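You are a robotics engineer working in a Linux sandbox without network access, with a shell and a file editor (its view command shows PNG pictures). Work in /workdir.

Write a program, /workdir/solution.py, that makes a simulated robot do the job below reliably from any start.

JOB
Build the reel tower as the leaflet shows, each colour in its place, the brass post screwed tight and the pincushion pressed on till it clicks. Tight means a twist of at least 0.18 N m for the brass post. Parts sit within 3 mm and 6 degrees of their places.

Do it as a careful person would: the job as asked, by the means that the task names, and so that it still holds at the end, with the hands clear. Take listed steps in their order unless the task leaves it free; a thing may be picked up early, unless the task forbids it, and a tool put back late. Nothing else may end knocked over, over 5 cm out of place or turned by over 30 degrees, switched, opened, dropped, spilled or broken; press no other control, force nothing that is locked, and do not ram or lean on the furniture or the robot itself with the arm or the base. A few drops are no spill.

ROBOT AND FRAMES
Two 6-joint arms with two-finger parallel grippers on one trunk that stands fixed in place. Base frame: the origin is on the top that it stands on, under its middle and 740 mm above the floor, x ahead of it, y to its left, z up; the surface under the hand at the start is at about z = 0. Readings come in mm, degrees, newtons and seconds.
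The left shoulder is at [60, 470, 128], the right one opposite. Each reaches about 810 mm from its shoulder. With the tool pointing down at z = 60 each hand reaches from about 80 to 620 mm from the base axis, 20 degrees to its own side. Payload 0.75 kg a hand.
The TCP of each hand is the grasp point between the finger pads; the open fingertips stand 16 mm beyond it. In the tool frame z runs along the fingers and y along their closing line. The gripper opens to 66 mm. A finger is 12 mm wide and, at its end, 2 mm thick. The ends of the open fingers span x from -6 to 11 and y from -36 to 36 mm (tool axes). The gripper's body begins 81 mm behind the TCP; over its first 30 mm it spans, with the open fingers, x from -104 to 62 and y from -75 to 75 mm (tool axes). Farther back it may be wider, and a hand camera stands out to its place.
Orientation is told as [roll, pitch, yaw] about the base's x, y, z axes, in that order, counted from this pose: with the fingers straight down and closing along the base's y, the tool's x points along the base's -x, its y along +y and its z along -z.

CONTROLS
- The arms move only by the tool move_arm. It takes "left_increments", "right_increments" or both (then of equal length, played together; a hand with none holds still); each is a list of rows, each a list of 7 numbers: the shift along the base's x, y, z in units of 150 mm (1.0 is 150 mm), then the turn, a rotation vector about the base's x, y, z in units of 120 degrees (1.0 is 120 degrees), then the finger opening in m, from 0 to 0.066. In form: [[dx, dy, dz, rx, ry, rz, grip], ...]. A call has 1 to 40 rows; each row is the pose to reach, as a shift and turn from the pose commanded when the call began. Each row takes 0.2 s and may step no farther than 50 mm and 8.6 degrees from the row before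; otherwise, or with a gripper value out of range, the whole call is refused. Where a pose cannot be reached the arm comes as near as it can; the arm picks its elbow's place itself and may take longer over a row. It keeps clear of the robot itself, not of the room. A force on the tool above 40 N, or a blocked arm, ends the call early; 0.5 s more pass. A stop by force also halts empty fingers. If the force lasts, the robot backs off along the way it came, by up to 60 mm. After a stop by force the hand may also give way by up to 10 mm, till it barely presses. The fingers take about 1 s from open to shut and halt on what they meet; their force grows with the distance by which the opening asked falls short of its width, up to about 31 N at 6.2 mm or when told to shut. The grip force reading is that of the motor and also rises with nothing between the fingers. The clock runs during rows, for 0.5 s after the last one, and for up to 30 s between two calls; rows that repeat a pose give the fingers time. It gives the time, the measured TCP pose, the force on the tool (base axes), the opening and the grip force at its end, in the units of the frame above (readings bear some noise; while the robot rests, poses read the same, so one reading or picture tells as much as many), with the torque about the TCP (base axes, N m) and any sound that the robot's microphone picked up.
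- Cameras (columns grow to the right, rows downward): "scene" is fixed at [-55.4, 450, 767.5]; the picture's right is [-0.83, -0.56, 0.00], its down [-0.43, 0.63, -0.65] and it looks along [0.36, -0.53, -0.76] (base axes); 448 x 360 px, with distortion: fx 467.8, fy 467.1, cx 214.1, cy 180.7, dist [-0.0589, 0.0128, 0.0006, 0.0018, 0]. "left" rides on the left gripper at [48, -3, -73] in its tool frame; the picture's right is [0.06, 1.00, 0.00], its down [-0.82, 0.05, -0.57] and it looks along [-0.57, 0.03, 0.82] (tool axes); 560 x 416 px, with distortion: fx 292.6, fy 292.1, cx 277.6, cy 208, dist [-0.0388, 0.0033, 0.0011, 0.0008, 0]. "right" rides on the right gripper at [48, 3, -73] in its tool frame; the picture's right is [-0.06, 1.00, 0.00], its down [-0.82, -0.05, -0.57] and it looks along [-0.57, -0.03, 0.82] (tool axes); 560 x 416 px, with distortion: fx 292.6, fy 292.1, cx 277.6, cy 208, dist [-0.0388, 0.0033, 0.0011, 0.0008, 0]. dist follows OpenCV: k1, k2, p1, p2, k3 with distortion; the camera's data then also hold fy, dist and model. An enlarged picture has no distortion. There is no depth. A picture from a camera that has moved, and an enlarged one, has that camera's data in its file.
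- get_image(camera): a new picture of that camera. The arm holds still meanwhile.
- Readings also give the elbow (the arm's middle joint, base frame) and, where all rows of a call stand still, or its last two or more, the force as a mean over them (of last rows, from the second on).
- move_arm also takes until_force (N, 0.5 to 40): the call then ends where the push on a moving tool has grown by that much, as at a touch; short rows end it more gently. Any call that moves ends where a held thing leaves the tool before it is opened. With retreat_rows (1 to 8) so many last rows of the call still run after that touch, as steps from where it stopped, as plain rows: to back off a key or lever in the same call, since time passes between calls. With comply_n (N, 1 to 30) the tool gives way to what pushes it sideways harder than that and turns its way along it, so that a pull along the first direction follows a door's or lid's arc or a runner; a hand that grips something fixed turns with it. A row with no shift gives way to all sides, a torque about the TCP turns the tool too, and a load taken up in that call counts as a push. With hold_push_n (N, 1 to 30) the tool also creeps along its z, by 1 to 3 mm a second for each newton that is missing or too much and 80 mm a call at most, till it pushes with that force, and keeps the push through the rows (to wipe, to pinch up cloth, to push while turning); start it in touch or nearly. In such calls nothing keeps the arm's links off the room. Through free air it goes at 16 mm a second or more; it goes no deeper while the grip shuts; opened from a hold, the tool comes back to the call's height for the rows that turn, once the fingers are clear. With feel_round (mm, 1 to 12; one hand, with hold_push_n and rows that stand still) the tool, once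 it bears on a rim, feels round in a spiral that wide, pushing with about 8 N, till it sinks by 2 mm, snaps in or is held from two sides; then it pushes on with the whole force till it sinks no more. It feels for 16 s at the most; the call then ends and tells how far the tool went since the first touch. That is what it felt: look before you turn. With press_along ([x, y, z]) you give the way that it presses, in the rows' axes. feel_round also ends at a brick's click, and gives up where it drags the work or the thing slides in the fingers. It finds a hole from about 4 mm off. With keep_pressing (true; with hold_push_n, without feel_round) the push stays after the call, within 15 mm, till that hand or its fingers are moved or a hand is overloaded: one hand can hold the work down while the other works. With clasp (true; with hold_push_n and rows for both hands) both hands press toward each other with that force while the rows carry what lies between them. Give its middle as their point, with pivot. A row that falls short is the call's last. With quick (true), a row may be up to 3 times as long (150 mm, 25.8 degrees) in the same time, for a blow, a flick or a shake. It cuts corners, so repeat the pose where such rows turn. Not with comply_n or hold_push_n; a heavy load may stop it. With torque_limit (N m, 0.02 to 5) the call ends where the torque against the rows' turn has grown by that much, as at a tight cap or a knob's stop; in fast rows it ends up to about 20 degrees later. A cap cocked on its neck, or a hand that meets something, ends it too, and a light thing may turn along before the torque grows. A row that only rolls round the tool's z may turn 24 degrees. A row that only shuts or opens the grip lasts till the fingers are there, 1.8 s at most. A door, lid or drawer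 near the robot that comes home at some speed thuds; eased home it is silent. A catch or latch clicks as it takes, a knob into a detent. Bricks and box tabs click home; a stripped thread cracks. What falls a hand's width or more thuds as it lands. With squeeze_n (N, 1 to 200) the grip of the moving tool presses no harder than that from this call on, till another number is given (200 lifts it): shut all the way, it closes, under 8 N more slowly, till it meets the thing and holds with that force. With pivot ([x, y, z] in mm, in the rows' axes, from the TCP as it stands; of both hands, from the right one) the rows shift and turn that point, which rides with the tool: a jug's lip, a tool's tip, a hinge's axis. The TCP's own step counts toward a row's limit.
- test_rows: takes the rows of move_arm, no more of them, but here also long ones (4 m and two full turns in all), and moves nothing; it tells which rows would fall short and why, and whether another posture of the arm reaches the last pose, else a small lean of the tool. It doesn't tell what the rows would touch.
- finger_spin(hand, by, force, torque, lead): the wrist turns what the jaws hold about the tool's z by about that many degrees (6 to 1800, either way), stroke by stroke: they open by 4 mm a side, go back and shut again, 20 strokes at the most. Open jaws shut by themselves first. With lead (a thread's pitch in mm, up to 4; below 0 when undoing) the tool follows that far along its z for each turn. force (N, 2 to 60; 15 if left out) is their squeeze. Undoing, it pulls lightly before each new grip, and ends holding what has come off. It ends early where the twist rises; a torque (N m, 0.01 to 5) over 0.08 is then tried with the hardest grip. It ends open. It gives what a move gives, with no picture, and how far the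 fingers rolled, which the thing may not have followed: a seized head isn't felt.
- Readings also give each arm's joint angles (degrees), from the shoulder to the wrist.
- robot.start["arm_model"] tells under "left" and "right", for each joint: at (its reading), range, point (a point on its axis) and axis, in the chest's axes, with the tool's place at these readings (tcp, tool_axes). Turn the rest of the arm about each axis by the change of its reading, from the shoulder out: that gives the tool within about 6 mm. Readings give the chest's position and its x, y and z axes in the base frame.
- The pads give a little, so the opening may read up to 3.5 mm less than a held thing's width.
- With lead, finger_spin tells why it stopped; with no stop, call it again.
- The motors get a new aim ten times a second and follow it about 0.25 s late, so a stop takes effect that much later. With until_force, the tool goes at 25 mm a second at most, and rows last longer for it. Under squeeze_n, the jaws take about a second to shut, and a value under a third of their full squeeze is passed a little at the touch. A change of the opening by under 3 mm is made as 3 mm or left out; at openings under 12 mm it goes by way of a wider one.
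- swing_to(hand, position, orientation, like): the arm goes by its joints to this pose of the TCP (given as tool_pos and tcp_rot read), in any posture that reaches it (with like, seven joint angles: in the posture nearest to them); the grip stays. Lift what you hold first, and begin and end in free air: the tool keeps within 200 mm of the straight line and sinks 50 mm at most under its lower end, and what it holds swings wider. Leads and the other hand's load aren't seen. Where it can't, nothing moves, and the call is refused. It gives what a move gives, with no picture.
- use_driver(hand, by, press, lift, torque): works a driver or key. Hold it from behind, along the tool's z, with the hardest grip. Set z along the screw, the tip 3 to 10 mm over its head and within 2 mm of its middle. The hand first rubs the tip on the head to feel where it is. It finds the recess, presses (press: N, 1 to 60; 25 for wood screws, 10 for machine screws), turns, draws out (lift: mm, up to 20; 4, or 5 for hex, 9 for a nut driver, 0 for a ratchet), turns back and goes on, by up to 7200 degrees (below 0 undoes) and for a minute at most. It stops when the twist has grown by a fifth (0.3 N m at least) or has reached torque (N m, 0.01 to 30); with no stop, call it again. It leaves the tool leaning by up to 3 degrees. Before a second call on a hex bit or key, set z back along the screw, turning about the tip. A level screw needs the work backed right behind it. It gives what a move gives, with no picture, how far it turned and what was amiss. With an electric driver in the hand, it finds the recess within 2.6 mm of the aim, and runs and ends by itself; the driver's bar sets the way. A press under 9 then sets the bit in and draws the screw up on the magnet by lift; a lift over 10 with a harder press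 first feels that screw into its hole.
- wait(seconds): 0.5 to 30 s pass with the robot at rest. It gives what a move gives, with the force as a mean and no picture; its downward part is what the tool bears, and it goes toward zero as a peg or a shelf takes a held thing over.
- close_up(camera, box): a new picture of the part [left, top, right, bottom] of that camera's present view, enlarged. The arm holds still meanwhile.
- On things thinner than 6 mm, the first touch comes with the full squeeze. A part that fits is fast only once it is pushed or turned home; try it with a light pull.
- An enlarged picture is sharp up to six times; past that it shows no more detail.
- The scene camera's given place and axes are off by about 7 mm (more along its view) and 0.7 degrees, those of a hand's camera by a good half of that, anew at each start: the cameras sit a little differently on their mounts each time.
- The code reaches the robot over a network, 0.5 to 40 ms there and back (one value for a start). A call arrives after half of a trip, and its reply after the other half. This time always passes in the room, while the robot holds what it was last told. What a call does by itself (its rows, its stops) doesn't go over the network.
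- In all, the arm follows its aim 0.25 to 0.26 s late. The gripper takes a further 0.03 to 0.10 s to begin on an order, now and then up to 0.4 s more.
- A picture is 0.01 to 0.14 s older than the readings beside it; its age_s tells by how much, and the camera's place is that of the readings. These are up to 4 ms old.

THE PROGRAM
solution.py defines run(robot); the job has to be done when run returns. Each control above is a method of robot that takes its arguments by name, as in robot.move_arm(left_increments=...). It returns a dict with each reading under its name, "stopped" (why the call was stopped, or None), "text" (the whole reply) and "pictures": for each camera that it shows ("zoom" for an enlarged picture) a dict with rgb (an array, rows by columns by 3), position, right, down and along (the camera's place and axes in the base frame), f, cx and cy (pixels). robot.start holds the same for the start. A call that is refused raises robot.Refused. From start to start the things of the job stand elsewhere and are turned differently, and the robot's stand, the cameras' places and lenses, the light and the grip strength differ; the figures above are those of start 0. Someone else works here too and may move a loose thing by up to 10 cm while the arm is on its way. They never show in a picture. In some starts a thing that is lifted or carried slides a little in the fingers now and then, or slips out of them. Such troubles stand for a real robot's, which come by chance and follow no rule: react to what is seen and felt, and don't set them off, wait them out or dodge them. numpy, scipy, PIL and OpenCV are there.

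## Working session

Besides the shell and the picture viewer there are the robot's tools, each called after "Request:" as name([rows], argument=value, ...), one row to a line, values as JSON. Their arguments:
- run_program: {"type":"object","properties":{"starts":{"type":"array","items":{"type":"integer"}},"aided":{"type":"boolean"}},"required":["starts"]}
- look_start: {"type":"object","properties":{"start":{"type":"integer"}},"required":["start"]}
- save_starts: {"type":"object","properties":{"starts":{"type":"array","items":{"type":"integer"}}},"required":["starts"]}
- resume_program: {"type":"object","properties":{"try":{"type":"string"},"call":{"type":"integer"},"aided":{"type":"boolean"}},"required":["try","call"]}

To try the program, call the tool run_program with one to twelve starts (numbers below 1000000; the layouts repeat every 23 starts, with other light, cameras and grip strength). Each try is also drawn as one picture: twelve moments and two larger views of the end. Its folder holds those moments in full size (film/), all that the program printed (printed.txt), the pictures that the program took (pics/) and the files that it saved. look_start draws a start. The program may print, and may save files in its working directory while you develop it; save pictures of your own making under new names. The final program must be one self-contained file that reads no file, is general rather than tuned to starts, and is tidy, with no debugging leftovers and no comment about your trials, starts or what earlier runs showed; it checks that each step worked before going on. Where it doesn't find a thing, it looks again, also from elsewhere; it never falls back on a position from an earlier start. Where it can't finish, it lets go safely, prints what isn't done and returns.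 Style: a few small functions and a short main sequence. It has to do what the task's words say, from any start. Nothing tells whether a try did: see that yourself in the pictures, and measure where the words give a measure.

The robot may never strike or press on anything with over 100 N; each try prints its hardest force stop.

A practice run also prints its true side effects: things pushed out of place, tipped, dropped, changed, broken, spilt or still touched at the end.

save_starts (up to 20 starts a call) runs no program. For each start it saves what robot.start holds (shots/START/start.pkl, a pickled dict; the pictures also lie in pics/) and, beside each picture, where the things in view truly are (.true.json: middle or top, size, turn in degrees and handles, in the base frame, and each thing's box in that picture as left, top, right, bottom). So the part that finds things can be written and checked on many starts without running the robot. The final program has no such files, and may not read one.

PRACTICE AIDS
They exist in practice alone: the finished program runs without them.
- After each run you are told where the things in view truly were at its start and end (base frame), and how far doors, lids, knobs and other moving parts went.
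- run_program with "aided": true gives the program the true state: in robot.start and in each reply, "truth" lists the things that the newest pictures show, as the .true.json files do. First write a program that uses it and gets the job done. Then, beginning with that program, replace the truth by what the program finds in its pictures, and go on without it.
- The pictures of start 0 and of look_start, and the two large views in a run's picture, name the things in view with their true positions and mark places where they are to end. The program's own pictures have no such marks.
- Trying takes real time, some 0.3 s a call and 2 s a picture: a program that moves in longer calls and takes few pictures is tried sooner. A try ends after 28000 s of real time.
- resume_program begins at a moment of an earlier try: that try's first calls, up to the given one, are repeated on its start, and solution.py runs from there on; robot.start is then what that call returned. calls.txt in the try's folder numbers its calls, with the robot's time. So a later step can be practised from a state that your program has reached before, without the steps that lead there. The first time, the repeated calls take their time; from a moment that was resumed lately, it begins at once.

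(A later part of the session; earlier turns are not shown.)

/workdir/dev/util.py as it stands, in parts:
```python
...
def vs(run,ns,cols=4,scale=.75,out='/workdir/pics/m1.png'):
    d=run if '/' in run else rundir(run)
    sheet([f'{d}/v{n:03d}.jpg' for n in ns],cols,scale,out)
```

```bash
cd /workdir; cat src/f_looking.py src/g_handling.py
```

```text
# ------------------------------------------------------------------ looking

TABLE = np.array([[10, -580], [520, 340]])
SURE, PLAUSIBLE, GONE = .45, .26, .12  # merits


def foot_in(bench, view):
    """The pose at which a picture shows the foot, turned as its diamond tells, or None."""
    guesses = best_guesses(bench.foot, [Search(view, [])], lambda places: places[:, 0] > 0, lambda place: MAT_TOP, 5)
    for frame in [part.frame for part in bench.known()] + [frame for _, frame, _ in guesses]:
        frame = fit(FOOT.shape, frame, [view], [8, 8, 10, 4, 4, 4], (25, 10, 4))
        pixels = view.project(moved(frame, -69 * heading(np.arange(5) * 72.)))
        redness = tint_of(view.colours(pixels), view.grey)[:, 0]
        frame = fit(FOOT.shape, spun(frame, 72 * redness.argmin()), [view], [3, 3, 5, 2, 2, 2], (5, 2.5, 1.2))
        support = borne_out(FOOT.shape, frame, [view]).mean()
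        note("foot", view, frame, support, redness)  # dev
        if support > .8 and view.shows(pixels).all() and redness.min() < np.median(redness) - .3:
            return frame


def add_sighting(bench, arm):
    """Looks at the foot, and fits its place and the errors of both arms to all sightings of it."""
    view = arm.look(moved(bench.foot.frame, ring(100, 0)) if arm.sightings else None)
    view.grey = arm.grey = grey_of([view]) if arm.grey is None else arm.grey
    seen = foot_in(bench, view)
    if seen is None:
        return
    arm.sightings.append((arm.joints, inverse(view.frame) @ seen))
    rough = seen if bench.foot.frame is None else bench.foot.frame

    def foot_at(values):
        return pose([values[30], values[31], MAT_TOP + FOOT_HEIGHT], turn(values[32] * Z))

    def misfits(values):
        return np.r_[bench.right.misfits(values[:15], foot_at(values)), bench.left.misfits(values[15:30], foot_at(values))]

    start = np.r_[bench.right.errors, bench.left.errors, rough[:2, 3], bearing(rough[:3, 0])]
    values = least_squares(misfits, start, loss="soft_l1" if len(arm.sightings) > 3 else "linear", max_nfev=6).x
    bench.right.errors, bench.left.errors, bench.foot.frame = values[:15], values[15:30], foot_at(values)
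    note("calibrated", arm.side, values[30:], arm.errors, abs(misfits(values)).max())  # dev


def calibrate(bench):
    """Finds the tower's foot and has both hands look at it from several sides."""
    for place in [(300, -60), (300, -240), (300, 120), (170, -100), (430, -100)]:
        if bench.foot.frame is None and bench.face(np.array([*place, 40.]), 340, [bench.right]):
            add_sighting(bench, bench.right)
    wishes = [(300, 0, 15), (270, -60, 15), (250, -90, -15), (250, 0, -30), (250, 90, -15), (270, 60, 15), (330, 0, 30)]
    for arm in bench.arms:
        for distance, swing, tilt in wishes if bench.known() else []:
            if bench.face(bench.foot.frame[:3, 3], distance, [arm], swing=swing, tilt=tilt):
                add_sighting(bench, arm)
        if len(arm.sightings) < 2:
            raise Trouble(f"the {arm.side} hand cannot make out the tower's foot")


def table_region(bench, margin, centres=None):
    """A test for points: on the table in front of the leaflet and, with centres, within arm's length of one."""
    def region(points):
        inside = ((points[:, :2] >= TABLE[0] - margin) & (points[:, :2] <= TABLE[1] + margin)).all(1)
        inside &= moved(inverse(bench.foot.frame), points)[:, 0] < LEAFLET[0, 0] - 4
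        return inside if centres is None else inside & (length(points[:, None, :2] - centres[:, :2], axis=2).min(1) < 110 + margin)
    return region


def sweep(bench, region, tilt):
    """Pictures that between them show all of a region of the table, and what may stand there."""
    places, views = box_corners(range(-60, 600, 48), range(-660, 660, 48), [0]), []
    bases = np.array([[0, 0], *(arm.shoulder[:2] for arm in bench.arms)])
    places = places[region(places) & (length(places[:, None, :2] - bases, axis=2) > [80, 125, 125]).all(1)]
    while len(places):
        near = length(places[:, None] - places, axis=2) < 140
        hand = min(bench.arms, key=lambda arm: arm.parked).tool[:3, 3]
        target = places[np.argmax(near.sum(1) - length(places - hand, axis=1) / 25)]
        arm, done = bench.face(target + 50 * Z, 290, tilt=tilt), length(places - target, axis=1) < 30
        if arm:
            views.append(view := arm.look())
            around = (places[:, None] + np.r_[ring(25, 0, count=4), [55 * Z]]).reshape(-1, 3)
            shown = view.shows(view.project(around)) & ~view.hidden(around) & (unit(view.eye - around)[:, 2] > .7)
            done |= shown.reshape(len(places), -1).all(1)
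        places = places[~done]
    return views


def visible_points(view, part, frame, others):
    """The points on a part's faces that a picture shows, and their share of those turned toward it."""
    points = facing_points(view, part.kind.shape, frame)
    shown = view.shows(view.project(points)) & ~view.hidden(points, others)
    return points[shown], shown.mean()


def clearest(part, frame, views, others):
    """Weights and pictures of the few that show a part at this pose best."""
    middle = moved(frame, part.kind.middle)
    shares = [(visible_points(view, part, frame, others)[1], view) for view in views if view.shows(view.project(middle))]
    return sorted(((share ** 2 * view.scale(middle), view) for share, view in shares if share > .5), key=lambda pair: -pair[0])[:4]


def merit(bench, part, frame, views):
    """How well the lines and the colour in these pictures bear out a part near this pose, and the pose that fits them."""
    others, shape = bench.shapes(part), part.kind.shape
    ranked, pivot = clearest(part, frame, views, others), pose(moved(frame, part.kind.middle))
    if not ranked:
        return 0, frame
    frame = fit(shape, frame, [view for _, view in ranked], freedom(frame, pivot, [4, 4, 4, 4, 4, 4]), (9, 4), others)
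    supports, tints = [], []
    for _, view in ranked:
        near = fit(shape, frame, [view], freedom(frame, pivot, [2, 2, 1, 1, 1, 1]), (3, 1.2), others)
        supports.append(borne_out(shape, near, [view], others).mean())
        tints += list(tint_of(view.colours(view.project(np.r_[visible_points(view, part, near, others)[0], [pivot[:3, 3]]])), view.grey))
    support = np.average([.5, *supports], weights=[.3] + [min(weight, 2) for weight, _ in ranked])
    colour = likeness(np.median(tints, 0), part.colour)
    note("guess", part, ranked[0][1], frame, len(ranked), support, colour, np.median(tints, 0))  # dev
    return support ** 2 * colour ** .3, frame


def clashes(bench, part, frame):
    """Whether a part at this pose would be inside another, or under what it should lie on."""
    points, middle = moved(frame, part.kind.shape.skin[::3]), moved(frame, part.kind.middle)
    return middle[2] < bench.level(middle) - 1 or any((other.distance(points) < -2).mean() > .08 for other in bench.known(part))


def candidates(bench, parts, views, region, count):
    """Merits and poses at which these pictures may show each of the parts."""
    searches = [Search(view, bench.known()) for view in views]
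    for part in parts:
        tried, kind = [], part.kind
        for _, guess, view in best_guesses(part, searches, region, bench.level, count):
            middle = moved(guess, kind.middle)
            guess = fit(kind.shape, guess, [view], freedom(guess, pose(middle), [4, 4, 3, 4, 4, 6]), (6, 2.5, 1), bench.shapes(part))
            support = borne_out(kind.shape, guess, [view], bench.shapes(part)).mean()
            sight, lowest = view.eye - middle, moved(guess, kind.shape.corners)[:, 2].min()
            for floor in {bench.level(point) for point in middle + ring(14, 0, count=4) if support > .5}:
                frame = shifted(guess, sight * (floor - lowest) / sight[2])
                marks = moved(frame, [0 * Z, 2 * kind.middle, 20 * X * kind.flat])
                if all(abs(marks - other).max() > 4 for other in tried):
                    tried.append(marks)
                    yield *merit(bench, part, frame, views), part


def variants(part):
    """The poses of a part that a far look may have confused; the pincushion may lean on the mat's edge."""
    kind = part.kind
    if kind is CUSHION:
        return [part.frame] + [pose(part.middle, turn(axis)) @ pose(-kind.middle) for axis in [0 * X, *ring(20, 0, count=8)]]
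    if kind is PEG:
        return [part.frame @ pose(slide * Z) for slide in (0, -7, 7)]
    ends = [part.frame] + [part.frame @ kind.flip] * (not kind.reversible and not kind.flat)
    return [spun(end, roll) for end in ends for roll in range(0, 15 if kind.flat else kind.symmetry, 15)]


def inspect(bench, part):
    """Measures a part's pose from near by, or forgets it if it is not there; gives the pictures taken."""
    arm = bench.face(part.middle, 270, tilt=10, subject=part)
    if arm is None:
        return []
    views = [arm.look(), arm.look(part.middle + ring(part.kind.radius + 22, 0))]
    worth, frame = max((merit(bench, part, variant, views[1:]) for variant in variants(part)), key=lambda result: result[0])
    note("inspect", part, views, frame, worth)  # dev
    if worth > PLAUSIBLE:
        part.frame = frame
    else:
        part.forget()
    return views


def find(bench, parts, views, region):
    """Gives a pose to those of the parts that the pictures show; where two want one place, the likelier gets it."""
    for count in (9, 30):
        missing, doubted = [part for part in parts if part.frame is None], []
        found = list(candidates(bench, missing, views, region, count)) if missing else []
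        for worth, frame, part in sorted(found, key=lambda one: -one[0]):
            if part.frame is None and worth > GONE and doubted.count(part) < 3 and not clashes(bench, part, frame):
                part.frame, last = frame, part.last
                note("found", part, worth)  # dev
                if worth < SURE:
                    doubted.append(part)
                    views = views + inspect(bench, part)[:1]
                    part.last = last


def search_for(bench, parts):
    """Looks for parts whose pose is not known: round where they were last, then everywhere, from two slants."""
    for nearby, margin, tilt in (True, 10, 0), (False, 0, 0), (False, 60, 20):
        missing = [part for part in parts if part.frame is None]
        centres = np.array([part.last for part in missing if part.last is not None]) if nearby else None
        if missing and (centres is None or len(centres)):
            bench.surveyed = False
            find(bench, missing, sweep(bench, table_region(bench, margin, centres), tilt), table_region(bench, margin + 50, centres))
    bench.surveyed = True
    for part in parts:
        part.last = None


def survey(bench):
    """Finds everything on the table. The pegs are taken to stand in their rack till a closer look tells otherwise."""
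    views, region = sweep(bench, table_region(bench, 0), -15), table_region(bench, 60)
    find(bench, [part for part in bench.parts if not part.loose], views, region)
    if bench.rack.frame is not None:
        bench.rack.frame = pose([*bench.rack.middle[:2], MAT_TOP], turn(bearing(bench.rack.frame[:3, 0]) * Z))
        holes = sorted(moved(bench.rack.frame, RACK_HOLES), key=lambda hole: length(hole - bench.foot.middle))
        for peg, hole in zip([part for part in bench.parts if part.kind is PEG], holes):
            peg.frame = pose(hole)
    find(bench, bench.parts, views, region)
    search_for(bench, bench.parts)


def locate(bench, part):
    """Makes sure of where a part is, and that none of the loose ones around it has been moved."""
    for _ in range(3):
        search_for(bench, [other for other in bench.parts if other is part or other.last is not None])
        if part.frame is None:
            break
        views = inspect(bench, part)[:1]
        for other in bench.known(part):
            if other.loose and other.kind is not PEG and any(weight > .55 for weight, _ in clearest(other, other.frame, views, bench.shapes(other))):
                if merit(bench, other, other.frame, views)[0] < GONE:
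                    note("gone", other.name)  # dev
                    other.forget()
        if all(other.frame is not None or other.last is None for other in bench.parts):
            return
    if part.frame is None:
        raise Trouble(f"the {part.name} is not to be found")


# ------------------------------------------------------------------ handling

TIGHT, SLIPPING = .29, .24  # N m as the wrist reads it, with its own friction: aimed at, and enough if the fingers slip
SCREWING_GRIP = tilted(43 * Z) @ inverse(pose(4 * Z))  # on the post's axis
FITTING_GRIPS = {POST: [SCREWING_GRIP], COLUMN: COLUMN.grips[:3]}  # from the others, the column's turn is not seen


def tenon_contrast(view, frame):
    """How clearly a picture shows the long edges of the column's upper tenon at this pose."""
    across, along = np.meshgrid(np.linspace(4.75, 6.85, 8), np.linspace(-6.5, 6.5, 27))
    total = 0
    for angle, height in itertools.product((60, 180, 300), (88.2, 101.3)):
        points = moved(frame, across[..., None] * heading(angle) + along[..., None] * heading(angle + 90) + height * Z)
        seen = ~view.hidden(points[:, 4], [(COLUMN.shape, frame)]) & view.shows(view.project(points[:, 4]))
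        steps = np.diff(np.log(view.colours(view.project(points)).clip(0) + 20), axis=1)[seen].clip(-.04, .04)
        total += length(steps.sum(0), axis=-1).max()
    return total


def refit(bench, part, views, pivot, spread, reaches, further=()):
    """Corrects a part's pose from pictures, and returns the share of its lines that they bear out."""
    before = part.frame  # dev
    part.frame, support = fit_widely(part.kind.shape, part.frame, views, pivot, spread, reaches, bench.shapes(part), further)
    if part.kind is COLUMN and part.loose and not part.lying:
        contrasts = [tenon_contrast(views[-1], spun(part.frame, angle)) for angle in range(-60, 60)]
        part.frame = spun(part.frame, gaussian_filter1d(contrasts, 1.5, mode="wrap").argmax() - 60)
        note("   tenon", round(max(contrasts), 1), round(np.median(contrasts), 1))  # dev
    note("refit", part, views, bench.shapes(part), before, support)  # dev
    return support


def anchor(bench, arm, views, landmark):
    """Takes the arm's error at this posture and the tower's play from how a landmark appears; tells whether it does."""
    known, play = landmark.frame, {FOOT: [.3, .3, .3], RACK: [.3, .3, 1]}.get(landmark.kind, [.8, .8, 2])
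    seen = refit(bench, landmark, views, pose(landmark.middle), [4, 4, 3, *play], (10, 3, 1.2)) > .45
    correction, landmark.frame = known @ inverse(landmark.frame), known
    if seen:
        arm.drift = correction @ arm.drift
        for view in views:
            view.move(correction)
    return seen


def load_corners(arm):
    """Points around the load, with room for it to have slid."""
    middle = arm.held.kind.middle
    return moved(arm.load, middle + 1.25 * (arm.held.kind.shape.corners - middle))


def look_at_load(bench, arm, views):
    """Measures how the load sits in the fingers, where it may have slid or swung."""
    part, pads = arm.held, arm.tool @ pose(9 * Z)
    part.frame = arm.load
    further = [pads @ pose(rotation=turn(swing * Y)) @ inverse(pads) @ arm.load @ pose(slide * Z)
               for swing in (0, -10, 10, -20, 20, -35, 35, -50, 50) for slide in (0, -7, 7, 14) if swing or slide]
    if refit(bench, part, views, pads, [2, .8, 2, 2.5, 4, 2], (8, 3, 1.2), further) < .4 or not arm.holding:
        raise Trouble(f"the {part.name} is no longer seen in the fingers")
    arm.in_hand = inverse(arm.tool) @ part.frame


def grasp(bench, plan):
    """Looks at a part from close by and grips it."""
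    arm, part = plan.arm, plan.seat.part
    part.frame, tool, arm.span = plan.start, plan.start @ plan.grip, part.kind.width(plan.grip)
    arm.opening = min(arm.span + bench.gape, WIDE_OPEN)
    bench.travel(arm, shifted(tool, -APPROACH * tool[:3, 2]))
    view = arm.look(part.middle + 1.3 * (part.corners - part.middle))
    if refit(bench, part, [view], pose(part.middle), [4, 4, 2.5, 1.5, 1.5, 3], (8, 3, 1.2)) < .5:
        part.forget()
        raise Trouble(f"the {part.name} is not where it was")
    arm.glide(turned_like(part.frame, plan.start, part.kind.step) @ plan.grip, within=1.8)
    arm.grip(0)
    arm.held, arm.in_hand = part, inverse(arm.tool) @ part.frame
    note("say", arm, "gripped")  # dev
    if not arm.holding:
        raise Trouble(f"the fingers missed the {part.name}")


def sighting_pose(bench, arm, tool, mouth):
    """A pose near this one from which the camera sees the mouth past the load."""
    points = bench.obstacles(arm.held)
    view = View(arm.lens, arm.mount(), [(arm.held.kind.shape, arm.in_hand), (fingers(arm.width), np.eye(4))])
    for shift in [0 * X] + [size * way for size in (10, 20, 30, 40) for way in heading(np.arange(0, 360, 45))]:
        near = shifted(tool, shift)
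        rim, joints = moved(inverse(near), mouth + ring(4, 0)), arm.joints_for(near)
        seen = view.shows(view.project(rim), 30).all() and view.hidden(rim).mean() < .4
        if seen and joints is not None and bench.clearance(arm, joints, points, arm.width, True)[0] > 8:
            return near
    return tool


def sight_seat(bench, arm, seat, goal):
    """Brings the load over its seat and measures both; gives the goal as measured."""
    part, base, height = arm.held, seat.base, 13
    for _ in range(4):
        mouth = shifted(goal, (seat.depth + seat.lead) * Z)
        bench.travel(arm, sighting_pose(bench, arm, shifted(mouth, height * Z) @ inverse(arm.in_hand), mouth[:3, 3]))
        part.frame = arm.load
        views = [arm.look(), arm.look(np.r_[load_corners(arm), mouth[:3, 3] + np.r_[ring(12, 0), ring(12, -seat.lead)]])]
        if seat.depth and not anchor(bench, arm, views, seat.landmark or base):
            arm.drift, height = np.eye(4), height + 10
            continue
        look_at_load(bench, arm, views)
        if seat.landmark:
            refit(bench, base, views, base.frame, [.6, .6, .4, .8, .8, 1.5], (3, 1.2))
        wanted, plan = seat.turned_like(part.frame), bench.plan_with_load(arm, seat)
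        if plan.cost == np.inf:
            break
        goal = plan.goal
        if abs(difference(wanted, goal)).max() < 1 and angle_between(part.frame[:3, 2], goal[:3, 2]) < 10:
            return goal
    raise Trouble(f"the {part.name} cannot be lined up with its seat")


def press(arm, goal, push):
    """Pushes the load down to its goal; gives the height that is left."""
    arm.glide(shifted(goal, -Z) @ inverse(arm.in_hand), 7, push=push)
    note("say", arm, f"home {push} left {arm.load[2, 3] - goal[2, 3]:.1f}")  # dev
    return arm.load[2, 3] - goal[2, 3]


def slides_home(arm, seat, goal):
    """Pushes the load lightly down its seat; tells whether it goes as far as it should."""
    lefts = (press(arm, shifted(goal, seat.snug * Z), push) for push in (0, 5, 10))
    return any(left < allowed for left, allowed in zip(lefts, (1.5, 2.5, 4)))


def sinks(arm, mouth):
    """Lowers the load on the mouth of its seat; tells whether it seems to go in."""
    for depth, push in (arm.load[2, 3] - mouth[2] + 6, 0), (2, 7):
        arm.lower_shoulder(depth, push)
        note("say", arm, f"push {push} sunk {mouth[2] - arm.load[2, 3]:.1f} off {(arm.load[:3, 3] - mouth).round(1)}")  # dev
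        if mouth[2] - arm.load[2, 3] > 4:
            return True
    return False


def enter(bench, arm, seat, goal):
    """Brings the load into or onto its seat; gives the goal as measured."""
    gap = 4.
    for _ in range(6):
        goal = sight_seat(bench, arm, seat, goal)
        mouth = moved(goal, seat.depth * Z)
        hover = pose(mouth + gap * Z, goal[:3, :3]) @ inverse(arm.in_hand)
        if seat.lead:
            arm.glide(shifted(hover, seat.lead * Z), within=1.8)
        arm.glide(hover, within=3)
        if not seat.depth:
            press(arm, goal, 2)
            return goal
        arm.line_up(mouth, gap, .7)
        if sinks(arm, mouth) and slides_home(arm, seat, goal):
            look_at_load(bench, arm, [arm.look(load_corners(arm))])
            if seat.started:
                return goal
            note("not in", inverse(goal) @ arm.load)  # dev
        note("look", arm, mouth + ring(25, 0), "miss")  # dev
        arm.glide(shifted(arm.tool, (max(mouth[2] - arm.load[2, 3], 0) + seat.lead + 8) * Z), push=0)
    raise Trouble(f"the {arm.held.name} does not go in")


def tighten(arm):
    """Turns on by small steps with the hardest grip; tells whether the twist has come up."""
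    arm.grip(0)
    twists = [0]
    while arm.rolled < JOINT_HIGH[5] - 4 and len(twists) < (12 if twists[-1] < .1 else 32):
        twists.append(arm.roll(1.5, .75)[arm.side + "_wrist_torque"] @ -arm.tool[:3, 2])
        note("   twist", round(twists[-1], 2), arm.joints.round(1), arm.width)  # dev
        if np.mean(twists[-2:]) > TIGHT:
            return True
    return np.mean(twists[-5:]) > SLIPPING


def screw_tight(arm, goal):
    """Runs the post down stroke by stroke, with a grip that slips before it can do harm, and tightens it."""
    for _ in range(12):
        arm.grip(0, squeeze=12)
        note("say", arm, f"stroke at {difference(goal @ SCREWING_GRIP, arm.tool)[:3]}")  # dev
        if not arm.holding:
            break
        stopped = arm.rolled < 140 and arm.roll(145 - arm.rolled, 8, sink=4, torque_limit=.07)["stopped"]
        note("say", arm, f"rolled {arm.rolled:.0f} {arm.reply[arm.side + '_wrist_torque']} {difference(goal @ SCREWING_GRIP, arm.tool)[:3]}")  # dev
        arm.relax()
        if stopped and tighten(arm) and arm.holding:
            return
        arm.relax()
        arm.grip(arm.span + 12)
        arm.roll(-145 - arm.rolled, 23)
        arm.glide(pose(moved(goal, SCREWING_GRIP[:3, 3]), axes(-Z, arm.tool[:3, 1])), within=1.2, push=0)
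    raise Trouble(f"the {arm.held.name} does not get tight")


def let_go(arm):
    """Opens the fingers a little, without a push left in the arm, and draws the hand up and back."""
    if arm.held:
        arm.relax()
        arm.grip(max(arm.width, arm.span - 1) + 14)
        arm.held = None
    arm.glide(shifted(arm.tool, 25 * Z), push=0)


def look_back(bench, arm, part):
    """Draws the empty hand back and measures how a part stands."""
    back, expected = shifted(arm.tool, -25 * arm.tool[:3, 2]), part.frame
    if arm.line_path(arm.tool, back):
        arm.glide(back)
    if refit(bench, part, [arm.look(part.corners)], part.frame, [1, 1, 3, 1.5, 1.5, 3], (6, 2, 1)) < .5:
        part.frame = expected
        raise Trouble(f"the {part.name} is not seen where it was put")


def click_on(bench, arm, part):
    """Presses on a part's top with the fingertips, harder and harder, till the click is heard."""
    points, top = bench.obstacles(part), moved(part.frame, 2 * part.kind.middle)
    tools = [tool for azimuth in range(0, 360, 20) for tool in grips_at(top, azimuth, (4.5, 0, 16), (0, 12, 24))]
    tool = min(tools, key=lambda tool: bench.pose_cost(arm, [tool, shifted(tool, 25 * Z)], points, 8)
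               + angle_between(tool[:3, 2], -Z) / 4 + angle_between(tool[:3, 1], arm.tool[:3, 1]) / 10)
    bench.travel(arm, shifted(tool, 20 * Z))
    arm.grip(8)
    arm.glide(shifted(tool, 5 * Z), within=1.8)
    for push in range(10, 41, 5):
        if "snap" not in arm.heard:
            arm.glide(shifted(tool, -3 * Z), 7, push=push)
            note("say", arm, f"press {push} {(arm.tool - tool)[:3, 3].round(1)}")  # dev
    arm.glide(shifted(tool, 25 * Z), push=0)
    if "snap" not in arm.heard:
        raise Trouble(f"the {part.name} does not click")
```

```bash
cd /workdir; cat dev/sec.sh; cat dev/common.py | head -120; grep -n "TROUBLE\|^step\|^ *[0-9.]* step" runs/027_start25/dev.txt | cut -c1-160 | head -60
```

```text
#!/bin/bash
# usage: sec.sh rundir 'start pattern' nlines width ; runs of fits of one part are folded to first and last
grep -v '^    line\|twist\|tenon' runs/$1/dev.txt | awk -v p="$2" '$0~p{f=1} f' | awk '{k=($1~/^v[0-9]+$/)? $2 $3 $4 $5 $6 : ""; sub(/[0-9]\.[0-9].*/,"",k); if(k!=""&&k==l){n++;h=$0}else{if(n>1)print "  ..."n-1" more"; if(n)print h; n=0; print}; l=k}' | head -${3:-40} | sed -E 's/ +/ /g; s/\[ /[/g; s/peg for the/peg/; s/-0\. /0 /g; s/-0\.\]/0]/; s/ t [0-9.]+ F/ F/; s/, / /g; s/ reel//' | cut -c1-${4:-150}
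np.set_printoptions(precision=2,suppress=True,linewidth=200)
import time as _time
SHOTS=[];T0=_time.process_time();ROBOT_=[]
def draw(view,items,s=1,label='',others=()):
    im=cv2.resize(view.rgb.clip(0,255).astype('u1'),None,fx=s,fy=s,interpolation=cv2.INTER_CUBIC)
    for k,(shape,frame) in enumerate(items):
        sc=EdgeScan(view,shape,frame,1,list(others)+items[:k]+items[k+1:])
        ok=(sc.strength*(abs(sc.place)*sc.step<max(.25*sc.scale,.8))).max(1)>.25 if len(sc.pixels) else []
        for p,k in zip(sc.pixels,ok): cv2.circle(im,tuple(((p*s+(s-1)/2)*16).round().astype(int).tolist()),18,(0,255,0) if k else (255,0,255),-1,cv2.LINE_AA,4)
    cv2.putText(im,label,(3,16),0,.55,(0,255,255),2)
    return im
def shot(view,items=(),label='',others=()):
    SHOTS.append(label);cv2.imwrite(f'v{len(SHOTS):03d}.jpg',draw(view,list(items),1,f'{len(SHOTS)} {label}',others)[...,::-1]);return len(SHOTS)
FOLLOWS=[];FITS=[]
_view_of=Arm.view_of
def _tagged(self,picture):
    v=_view_of(self,picture);v.n=self.robot.n;v.w=self.width;return v
Arm.view_of=_tagged
def out(*a): open('dev.txt','a').write(' '.join(str(x) for x in a)+'\n')
def note(what,*a):
    if what=='follow':
        arm,q,d,free=a;FOLLOWS.append((arm.side,q,d,free,arm.joints.copy(),arm.give.copy(),arm.robot.n))
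    elif what=='guess': pass
    elif what=='line_up': out('    line',a[0],round(a[1],1))
    elif what=='refit':
        part,views,others,before,s=a
        FITS.append((len(SHOTS)+1,part.name,[(v.n,v.frame,v.occluders[0][1],v.w) for v in views],before,part.frame,s))
        out(f'   v{shot(views[-1],[(part.kind.shape,part.frame)],part.name,others)}',part.name,f'{s:.2f}',difference(before,part.frame).round(1))
    elif what=='inspect':
        part,views,frame,w=a
        out(f'   v{shot(views[0])},v{shot(views[1],[(part.kind.shape,frame)],part.name)} inspect',part.name,f'{w:.2f}',difference(part.frame,frame).round(1))
    elif what=='found': out('   found',a[0].name,round(a[1],2),a[0].middle.round(),a[0].frame[:3,2])
    elif what=='plan':
        tag,part,p=a
        out('  plan',tag,part.name,round(p.cost,1),*(() if p.arm is None else (p.arm.side,round(angle_between(p.grip[:3,2],-Z)*np.sign(.01-p.grip[2,0])),p.arm.joints_for(p.start@p.grip).round(),p.arm.joints_for(p.goal@p.grip).round(),'at',part.middle.round(),part.frame[:3,2])))
    elif what=='step':
        B,steps,seat=a;r=B.right.robot
        out('==',seat.part.name,'try',seat.tries,'#',r.n,'t',max(x.reply['clock'] for x in B.arms),'cpu',round(_time.process_time()-T0));checkpoint(B,steps)
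    elif what=='foot': out(f'   v{shot(a[0],[(FOOT.shape,a[1])],"foot")} foot',round(a[2],2),a[1][:3,3],a[3])
    elif what=='say': say(*a)
    elif what=='look': out('   v',shot(a[0].look(a[1]),[],a[2]))
    elif what=='calibrated': pass
    else: out(what,*a)
def checkpoint(B,steps):
    parts=[(p.frame,p.last,p.loose) for p in B.parts]
    arms=[{**a.__dict__,'robot':None,'held':a.held and B.parts.index(a.held),'lens':{**a.lens,'rgb':a.lens['rgb']}} for a in B.arms]
    import gzip;pickle.dump((parts,arms,[s.tries for st in steps for s in st]),gzip.open(f'ck{B.right.robot.n}.pkl','wb',1))
def restore(robot,path):
    import gzip;parts,arms,tries=pickle.load(gzip.open(path,'rb'))
    global Arm
    A=Arm;Arm=lambda *a:A.__new__(A);B=Bench(robot);Arm=A;steps=leaflet_steps(B);B.surveyed=True
    for p,x in zip(B.parts,parts): p.frame,p.last,p.loose=x
    for a,d in zip(B.arms,arms): a.__dict__.update(d);a.robot=robot;a.held=None if a.held is None else B.parts[a.held]
    for s,t in zip([s for st in steps for s in st],tries): s.tries=t
    if robot: robot.n=int(path.split('ck')[-1][:-4])
    return B,steps
def say(arm,tag,r=None):
    r=r or arm.reply;s=arm.side
    out('  ',tag,'#',arm.robot.n,'t',r['clock'],'F',r[s+'_contact_force'],'w',r[s+'_grip_width'],r[s+'_finger_force'],r['stopped'] or '',{k:v for k,v in r.items() if not k.startswith(('left','right','chest')) and k not in('clock','text','pictures','stopped','truth')} or '')
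final_run=run
def body(robot): final_run(robot)
def run(robot):
    robot=Rec(robot)
    try: body(robot)
    except Exception:
        import traceback;out(traceback.format_exc());raise
    finally: robot.save();pickle.dump(FOLLOWS,open('follows.pkl','wb'));pickle.dump(FITS,open('fits.pkl','wb'));out('END cpu',round(_time.process_time()-T0))
142:TROUBLE the peg for the red reel does not go in
208:TROUBLE the peg for the red reel is not to be found
227:TROUBLE the peg for the red reel is not where it was
426:TROUBLE the brass post is not where it was
```

```bash
cd /workdir; cat runs/027_start25/printed.txt | head -40; ls runs/027_start25 | grep -v "^v[0-9]" | tr '\n' ' '
```

```text
Trying again: the peg for the red reel does not go in.
Trying again: the peg for the red reel is not to be found.
Trying again: the peg for the red reel is not where it was.
Trying again: the brass post is not where it was.
The tower is built.
calls.txt ck1001.pkl ck1027.pkl ck1115.pkl ck1137.pkl ck1161.pkl ck1185.pkl ck1207.pkl ck1228.pkl ck1249.pkl ck128.pkl ck155.pkl ck186.pkl ck264.pkl ck296.pkl ck495.pkl ck650.pkl ck773.pkl ck796.pkl ck817.pkl ck837.pkl ck860.pkl ck887.pkl ck934.pkl ck95.pkl ck993.pkl dev.txt film film.png fits.pkl follows.pkl log.pkl pics printed.txt solution.py 
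```

```bash
cd /workdir; dev/sec.sh 027_start25 '== peg for the red reel try 0' 130 170
```

```text
== peg red try 0 # 186 t 293.5 cpu 59
 v58,v59 inspect peg red 0.65 [4. 3.8 -0.8 -0.3 0.3 0. ]
 plan peg red 1.9 left 12 [45. 3. 120. 2. 45. 2.] [70. 41. 57. 2. 70. -4.] at [316. 204. 39.] [0.01 0.01 1. ]
 v60 peg red 0.77 [-2.7 -4.6 -0.4 0.8 0.1 0 ]
 gripped # 195 F [-0.3 -0.1 1.5] w 6.5 32.5 
 v61 foot 0.86 [-0.6 -1.2 -1.3 -0.1 0.2 -0.1]
 v62 peg red 0.89 [0.2 -0.9 -1.2 0.1 -0.3 0.1]
 push 0 sunk 1.6 off [-0.6 0.5 -1.6] # 201 F [-0.3 3.8 5.4] w 6.5 32.8 
 push 7 sunk 1.6 off [-0.5 0.1 -1.6] # 202 F [-2.5 7.0 4.5] w 6.5 32.4 
 v 63
 v64 foot 0.87 [-0.1 -0.4 0.1 0. 0. -0.1]
 v65 peg red 0.88 [-0.1 0.3 0 0.4 0.2 0 ]
 push 0 sunk 2.7 off [-0.3 -0.4 -2.7] # 211 F [-1.4 6.9 2.8] w 6.5 33.4 
 push 7 sunk 3.5 off [0.2 -0.6 -3.5] # 212 F [0.4 -2.9 4.0] w 6.5 32.9 
 v 66
 v67 foot 0.88 [0.2 0.3 0.2 0 0.1 0.1]
 v68 peg red 0.92 [0.1 -0.5 -0.1 -0.5 -0.1 0. ]
 push 0 sunk 2.1 off [0.1 0.2 -2.1] # 220 F [-2.9 6.9 3.7] w 6.5 32.6 
 push 7 sunk 2.2 off [0.2 -0.2 -2.2] # 221 F [-2.9 5.4 5.1] w 6.5 32.9 
 v 69
 v70 foot 0.91 [-0.1 -0.1 0.1 0. 0. 0. ]
 v71 peg red 0.91 [-0.2 0.5 0. 0.6 0.2 0 ]
 push 0 sunk 2.1 off [-0.4 0.6 -2.1] # 231 F [-3.2 7.0 4.5] w 6.5 32.5 
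 push 7 sunk 2.3 off [-0.3 -0.3 -2.3] # 232 F [-1.7 3.2 3.6] w 6.5 33.1 
 v 72
 v73 foot 0.84 [0. -0.1 -0.1 0. 0. 0 ]
 v74 peg red 0.87 [-0.3 0.8 0.2 1.2 0.3 0 ]
 push 0 sunk 2.2 off [0 0.6 -2.2] # 239 F [-1.5 4.6 4.7] w 6.5 33.8 
 push 7 sunk 2.2 off [0.3 -0.1 -2.2] # 240 F [-2.3 5.3 4.1] w 6.5 33.3 
 v 75
 v76 foot 0.87 [-0.1 0 -0.2 0 0 0. ]
 v77 peg red 0.89 [-0.1 0.6 0.2 0.8 0.2 0 ]
 push 0 sunk 1.8 off [-1. 0.2 -1.8] # 248 F [-0.1 3.3 4.9] w 6.5 32.7 
 push 7 sunk 1.8 off [-1.2 0.4 -1.8] # 249 F [-2.8 5.5 4.0] w 6.5 33.5 
 v 78
TROUBLE the peg red does not go in
 v79 peg rack 0.87 [2.2 -2.5 0.4 -0.1 0.3 0.3]
 v80 peg red 0.90 [-0.5 0.8 0.8 -0.1 0 0. ]
 push 0 sunk 5.7 off [-0.8 1. -5.7] # 259 F [0.0 1.1 2.5] w 6.5 33.0 
 home 0 left -0.8 # 260 F [0.2 -0.7 1.7] w 6.5 33.0 
 v81 peg red 0.97 [-0.2 0.4 0.2 0.1 0. 0. ]
== peg orange try 0 # 264 t 363.8 cpu 66
 v82,v83 inspect peg orange 0.27 [1. -1. -1.2 0.4 0.3 0. ]
 plan peg orange 1.7 left 12 [53. -2. 127. 4. 44. -8.] [63. 43. 54. 1. 71. 5.] at [258. 199. 39.] [0. -0.01 1. ]
 v84 peg orange 0.85 [-0.3 -0.5 1. -0.5 -0.2 0. ]
 gripped # 272 F [-1.5 2.4 0.0] w 6.8 32.9 
 v85 foot 0.93 [0.3 -0.5 -1.4 0.1 0 -0.1]
 v86 peg orange 0.89 [1. -0.9 -1.2 0.3 0.2 -0.1]
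 push 0 sunk 2.2 off [0 0 -2.2] # 288 F [-0.8 2.9 3.8] w 6.8 32.9 
 push 7 sunk 6.5 off [-0.5 0.5 -6.5] # 289 F [1.2 -0.1 1.6] w 6.8 32.8 
 home 0 left -0.9 # 290 F [6.0 -10.7 -0.4] w 6.8 33.3 
 v87 peg orange 0.95 [1.5 -2.2 -0.3 -2.1 -1.5 0 ]
 v88 peg orange 0.89 [0.7 -0.8 -1.3 -0.2 0. 0. ]
== peg red try 1 # 296 t 393.1 cpu 68
 v89,v90 inspect peg red 0.25 [1. -0.1 5.2 -1.7 -1. 0 ]
 found peg red 0.2 [291. 112. 25.] [0.07 1. -0.03]
 v91,v92 inspect peg red 0.00 [0.5 -8.5 0.9 -0.1 0. 1. ]
 found peg red 0.19 [287. 111. 33.] [-0.07 0.96 0.28]
 v93,v94 inspect peg red 0.00 [0.8 -9.1 0.4 -1.2 0. -0.4]
 found peg red 0.18 [289. 76. 25.] [0.09 1. -0.02]
 v95,v96 inspect peg red 0.01 [1.3 2.4 4.9 -2.6 0.3 0.8]
 found peg red 0.17 [288. 110. 32.] [-0.06 0.96 0.27]
 v97,v98 inspect peg red 0.00 [0.3 -8.5 -0.3 -0.7 -0.2 0.6]
 found peg red 0.15 [292. 112. 25.] [0.07 1. -0.01]
 v99,v100 inspect peg red 0.00 [0.1 -8.3 1.9 -1.3 0.1 0.8]
 found peg red 0.14 [288. 78. 27.] [0.1 0.99 -0.02]
 v101,v102 inspect peg red 0.01 [1.7 2.9 4.5 -2.2 0.3 1.6]
 found peg red 0.26 [240. 93. 36.] [-0.14 0.96 0.24]
 v103,v104 inspect peg red 0.13 [-1.2 -7.5 -0.6 -0.9 1. -4.1]
 found peg red 0.18 [289. 113. 26.] [0.09 1. 0 ]
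 v105,v106 inspect peg red 0.00 [1.8 -7.9 2.1 -0.7 0.1 0.3]
 found peg red 0.14 [241. 77. 34.] [0.2 0.93 -0.3 ]
 v107,v108 inspect peg red 0.15 [6.9 5.6 0.4 -1.9 1.9 4.8]
 found peg red 0.21 [267. 151. 27.] [-0.01 0.97 0.24]
 v109,v110 inspect peg red 0.01 [-2.3 -6.6 -2.3 0.3 0.2 -0.9]
 found peg red 0.19 [292. 112. 23.] [0.07 1. -0.02]
 v111,v112 inspect peg red 0.00 [0.4 0.7 0.7 -0.5 0. -0.6]
 found peg red 0.15 [241. 95. 34.] [-0.21 0.92 0.32]
 v113,v114 inspect peg red 0.13 [-2.1 -4.3 -5.7 2.3 2.5 -5.3]
 found peg red 0.23 [258. 101. 52.] [0.02 -0.06 1. ]
 v115,v116 inspect peg red 0.18 [-1.3 3. 4.8 0.4 1.4 0.1]
 found peg red 0.19 [257. 94. 33.] [0.09 0.96 0.25]
 v117,v118 inspect peg red 0.05 [-4.7 -9.9 -1.1 0. -0.3 0.6]
 found peg red 0.21 [258. 102. 53.] [0.01 -0.08 1. ]
 v119,v120 inspect peg red 0.18 [-1. 0.4 0.6 -0.6 1.9 0.2]
 found peg red 0.21 [257. 95. 34.] [0.1 0.96 0.25]
 v121,v122 inspect peg red 0.05 [-4.5 -10.1 -1.5 0.2 -0.5 1.6]
 found peg red 0.14 [275. 131. 25.] [0.07 1. -0.03]
 v123,v124 inspect peg red 0.01 [-1.6 -9. 2.5 -0.8 0. -0.8]
TROUBLE the peg red is not to be found
== peg red try 2 # 495 t 718.1 cpu 120
 found peg red 0.18 [251. 101. 33.] [0.06 0.95 0.31]
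 v125,v126 inspect peg red 0.02 [-5.7 -6.5 -3.2 -1. 0.1 0.1]
 found peg red 0.19 [325. 84. 29.] [0 1. 0.05]
 v127,v128 inspect peg red 0.18 [-2.1 -0.3 0.6 -0.8 0 0.3]
 found peg red 0.19 [262. 137. 36.] [-0.07 0.94 0.32]
 v129,v130 inspect peg red 0.03 [1.7 -5.3 -2.9 -0.3 -0.4 1. ]
 found peg red 0.15 [324. 61. 35.] [0.03 0.96 -0.27]
 v131,v132 inspect peg red 0.05 [2.5 3. -2.9 2.4 -1. -3.7]
 found peg red 0.16 [274. 131. 26.] [0.05 1. 0.04]
 v133,v134 inspect peg red 0.03 [-5. 6.5 -0.3 0.1 0.1 -2.6]
 found peg red 0.14 [243. 82. 32.] [-0.12 0.96 0.24]
 v135,v136 inspect peg red 0.20 [2.8 -8.2 -2.2 1.8 1. -3.3]
 found peg red 0.15 [263. 111. 41.] [0.35 0.83 -0.44]
 v137,v138 inspect peg red 0.27 [0. 3.4 1.3 -3.5 1.7 0.4]
 v139,v140 inspect peg red 0.27 [0.1 -0.5 0.8 -0.7 0.6 0.4]
 plan peg red 10.7 left 54 [64. 20. 96. -3. 68. -45.] [81. 28. 98. -77. 30. 101.] at [263. 113. 40.] [0.32 0.8 -0.51]
 v141 peg red 0.25 [1.3 8.8 -1.3 -0.2 0.3 1.1]
TROUBLE the peg red is not where it was
== peg red try 3 # 650 t 1010.6 cpu 160
 found peg red 0.34 [258. 102. 55.] [-0.05 0.05 1. ]
 v142,v143 inspect peg red 0.19 [-2.1 4.4 -1.6 3.4 2.9 0.1]
 found peg red 0.28 [290. 113. 25.] [0.09 0.99 -0.04]
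 v144,v145 inspect peg red 0.00 [1.9 -8.8 1.9 -0.4 0.1 1.9]
 found peg red 0.26 [287. 75. 24.] [0.07 1. -0.01]
 v146,v147 inspect peg red 0.01 [3.7 -1.7 -2.6 1.4 -0.1 -0.5]
 found peg red 0.19 [259. 102. 52.] [-0.02 0.05 1. ]
 v148,v149 inspect peg red 0.26 [0.6 1.6 -9. -0.4 -1.6 0. ]
 v150,v151 inspect peg red 0.26 [0.3 -0.6 -8.4 -0.3 -0.6 0. ]
 found peg red 0.29 [258. 102. 49.] [-0.01 0. 1. ]
 v152,v153 inspect peg red 0.31 [-0.4 1.3 -7.2 -0.2 0.7 0 ]
 v154,v155 inspect peg red 0.16 [0.4 -0.4 0.1 -0.9 -0.7 0 ]
 found peg red 0.32 [256. 106. 52.] [-0.03 0.03 1. ]
 v156,v157 inspect peg red 0.20 [0. 0. -10.7 -2. -0.6 -0.1]
 found peg red 0.25 [286. 113. 33.] [-0.04 0.96 0.27]
 v158,v159 inspect peg red 0.00 [3.2 -4.3 -2.5 0.1 -0.3 1. ]
 found peg red 0.26 [256. 107. 54.] [-0.04 0.02 1. ]
 v160,v161 inspect peg red 0.18 [0.7 -0.7 0. 0 0.4 0 ]
 found peg red 0.25 [291. 111. 24.] [0.05 1. 0.01]
 v162,v163 inspect peg red 0.00 [0.4 -1.1 1.2 -0.4 0. 0.2]
```

```bash
cd /workdir; cat dev/util.py | head -60; OMP_NUM_THREADS=1 python3 -c "
import sys;sys.path.insert(0,'dev')
from util import *
vs('027_start25',[58,59,82,83,89,90,148,149,153],3,.9)"; ls -la pics/m1.png
```

```text
import json,glob,pickle,numpy as np,cv2
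from PIL import Image
np.set_printoptions(precision=2,suppress=True,linewidth=200)
def rundir(n): return sorted(glob.glob(f'/workdir/runs/{n}*'))[0]
def load(run,n,cam='*'):
    d=run if '/' in run else rundir(run)
    f=sorted(glob.glob(f'{d}/pics/{n:03d}_{cam}.png'))[0]
    p=json.load(open(f[:-4]+'.json'))
    p={k:(np.array(v) if isinstance(v,list) else v) for k,v in p.items()}
    p['rgb']=np.array(Image.open(f).convert('RGB'))
    return p
def rectify(pic,z,x0,x1,y0,y1,s):
    # top view, x up, y left
    xs=np.arange(x1,x0,-1/s);ys=np.arange(y1,y0,-1/s)
    X,Y=np.meshgrid(xs,ys,indexing='ij')
    P=np.stack([X,Y,np.full_like(X,z)],-1)-pic['position']
    d=P@pic['along'];a=P@pic['right']/d;b=P@pic['down']/d
    if 'dist' in pic:
        k1,k2,p1,p2,k3=pic['dist'];r=a*a+b*b;g=1+k1*r+k2*r*r
        a,b=a*g+2*p1*a*b+p2*(r+2*a*a),b*g+p1*(r+2*b*b)+2*p2*a*b
    u=pic['cx']+pic['f']*a;v=pic['cy']+pic.get('fy',pic['f'])*b
    return cv2.remap(pic['rgb'],u.astype('f4'),v.astype('f4'),cv2.INTER_CUBIC)
def loadlog(run):
    d=run if '/' in run else rundir(run)
    log=pickle.load(open(d+'/log.pkl','rb'))
    fs=[f for f in sorted(glob.glob(d+'/pics/*.png'),key=lambda f:int(f.split('/')[-1].split('_')[0])) if not f.split('/')[-1].startswith('000')]
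    k=0;state=log[0]['res']
    for l in log[1:]:
        if 'right_tool_pos' in l['res']: state=l['res']
        l['state']=state
        if l['name'] in('get_image','close_up'):
            l['file']=fs[k];k+=1
    return log
def picof(l):
    p=dict(list(l['res']['pictures'].values())[0]);p['rgb']=np.array(Image.open(l['file']).convert('RGB'));return p
def sheet(ims,cols=4,scale=1.,out='/workdir/pics/m1.png',labels=None):
    from PIL import ImageDraw
    ims=[Image.open(i).convert('RGB') if isinstance(i,str) else Image.fromarray(np.clip(i,0,255).astype('u1')) for i in ims]
    ims=[i.resize((int(i.width*scale),int(i.height*scale)),Image.LANCZOS) for i in ims]
    w=max(i.width for i in ims);h=max(i.height for i in ims)
    M=Image.new('RGB',(w*cols,h*((len(ims)+cols-1)//cols)))
    for k,i in enumerate(ims):
        if labels: ImageDraw.Draw(i).text((3,3),str(labels[k]),fill=(0,255,0),font_size=14)
        M.paste(i,((k%cols)*w,(k//cols)*h))
    M.save(out)
def vs(run,ns,cols=4,scale=.75,out='/workdir/pics/m1.png'):
    d=run if '/' in run else rundir(run)
    sheet([f'{d}/v{n:03d}.jpg' for n in ns],cols,scale,out)
-rw-r--r-- 1 agent agent 1593091 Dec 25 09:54 pics/m1.png
```

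View /workdir/pics/m1.png

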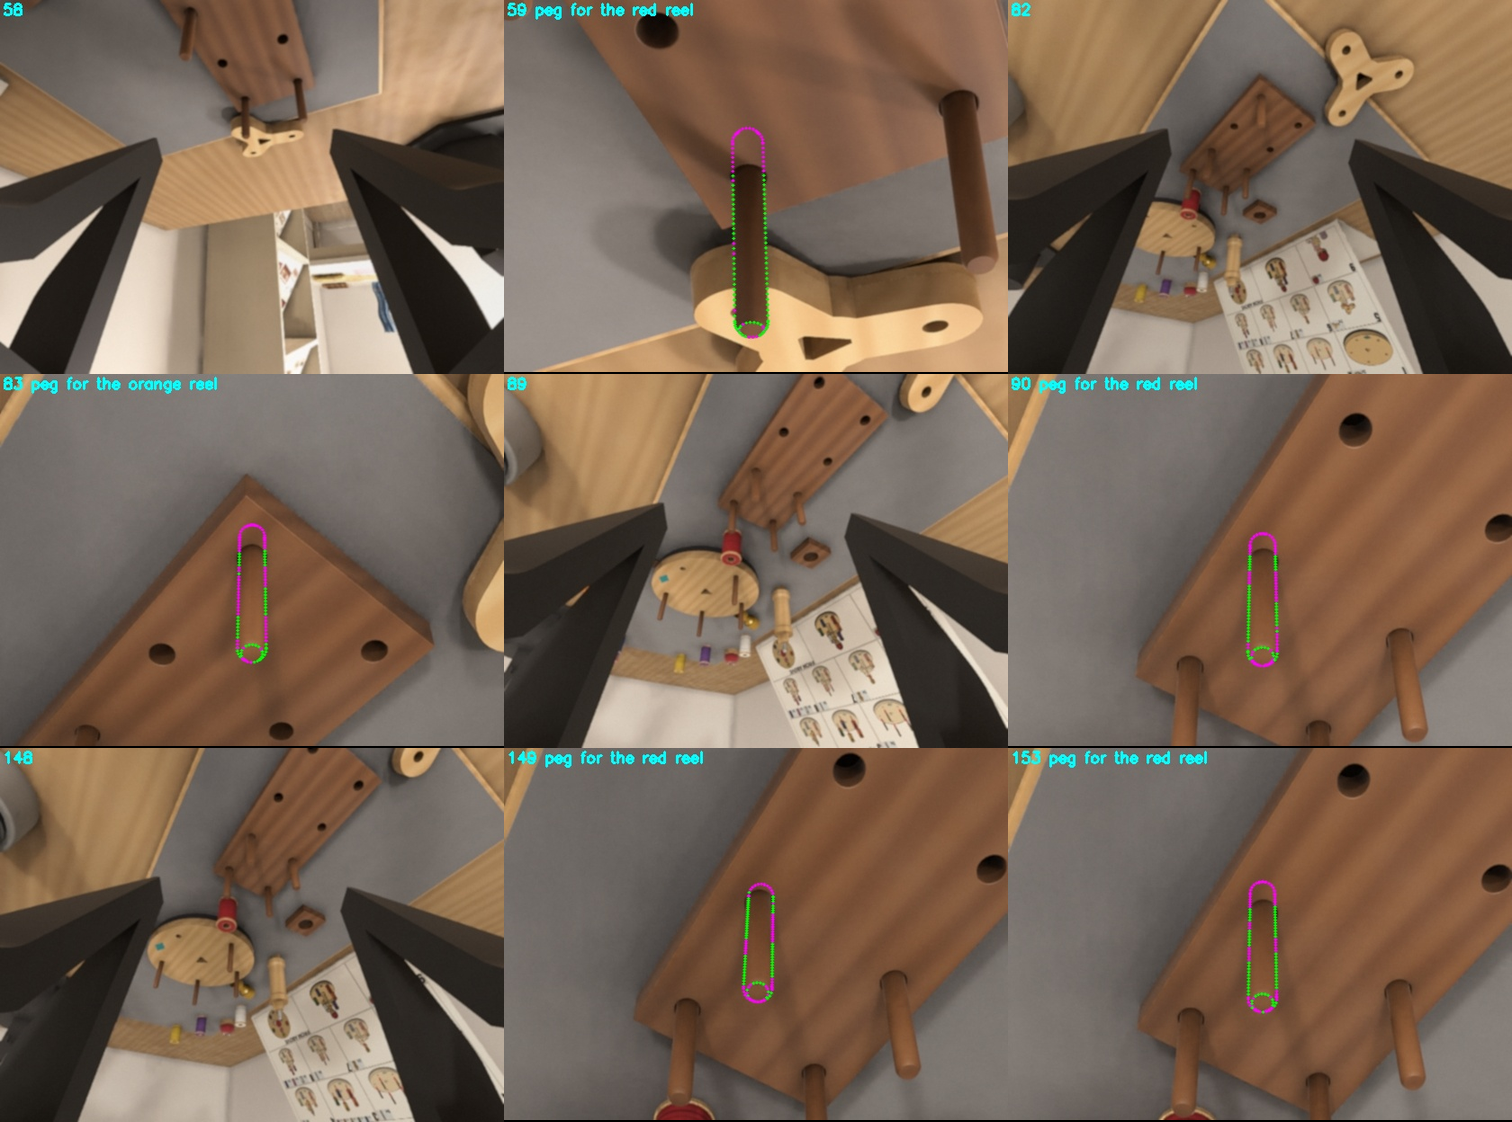

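```bash
cd /workdir; OMP_NUM_THREADS=1 python3 -c "
import sys;sys.path.insert(0,'dev')
from util import *
vs('027_start25',[61,62,63,67,68,69,76,77,78],3,.9)"; sed -n 95,143p runs/027_start25/dev.txt | grep line | tr '\n' ' ' | cut -c1-900
```

```text
    line [ 0.24 -0.33] 4.2     line [-0.69 -1.31] 2.9     line [ 1.06 -0.48] 3.2     line [ 0.57 -0.37] 3.6     line [ 0.2  -0.89] 4.0     line [-0.02 -0.02] 2.6     line [ 0.24 -2.37] 4.7     line [0.14 1.14] 2.9     line [ 0.7  -0.24] 2.4     line [0.2  0.01] 2.5     line [-0.22 -0.36] 3.5     line [ 0.87 -1.94] 5.0     line [ 0.09 -0.15] 5.4 
```

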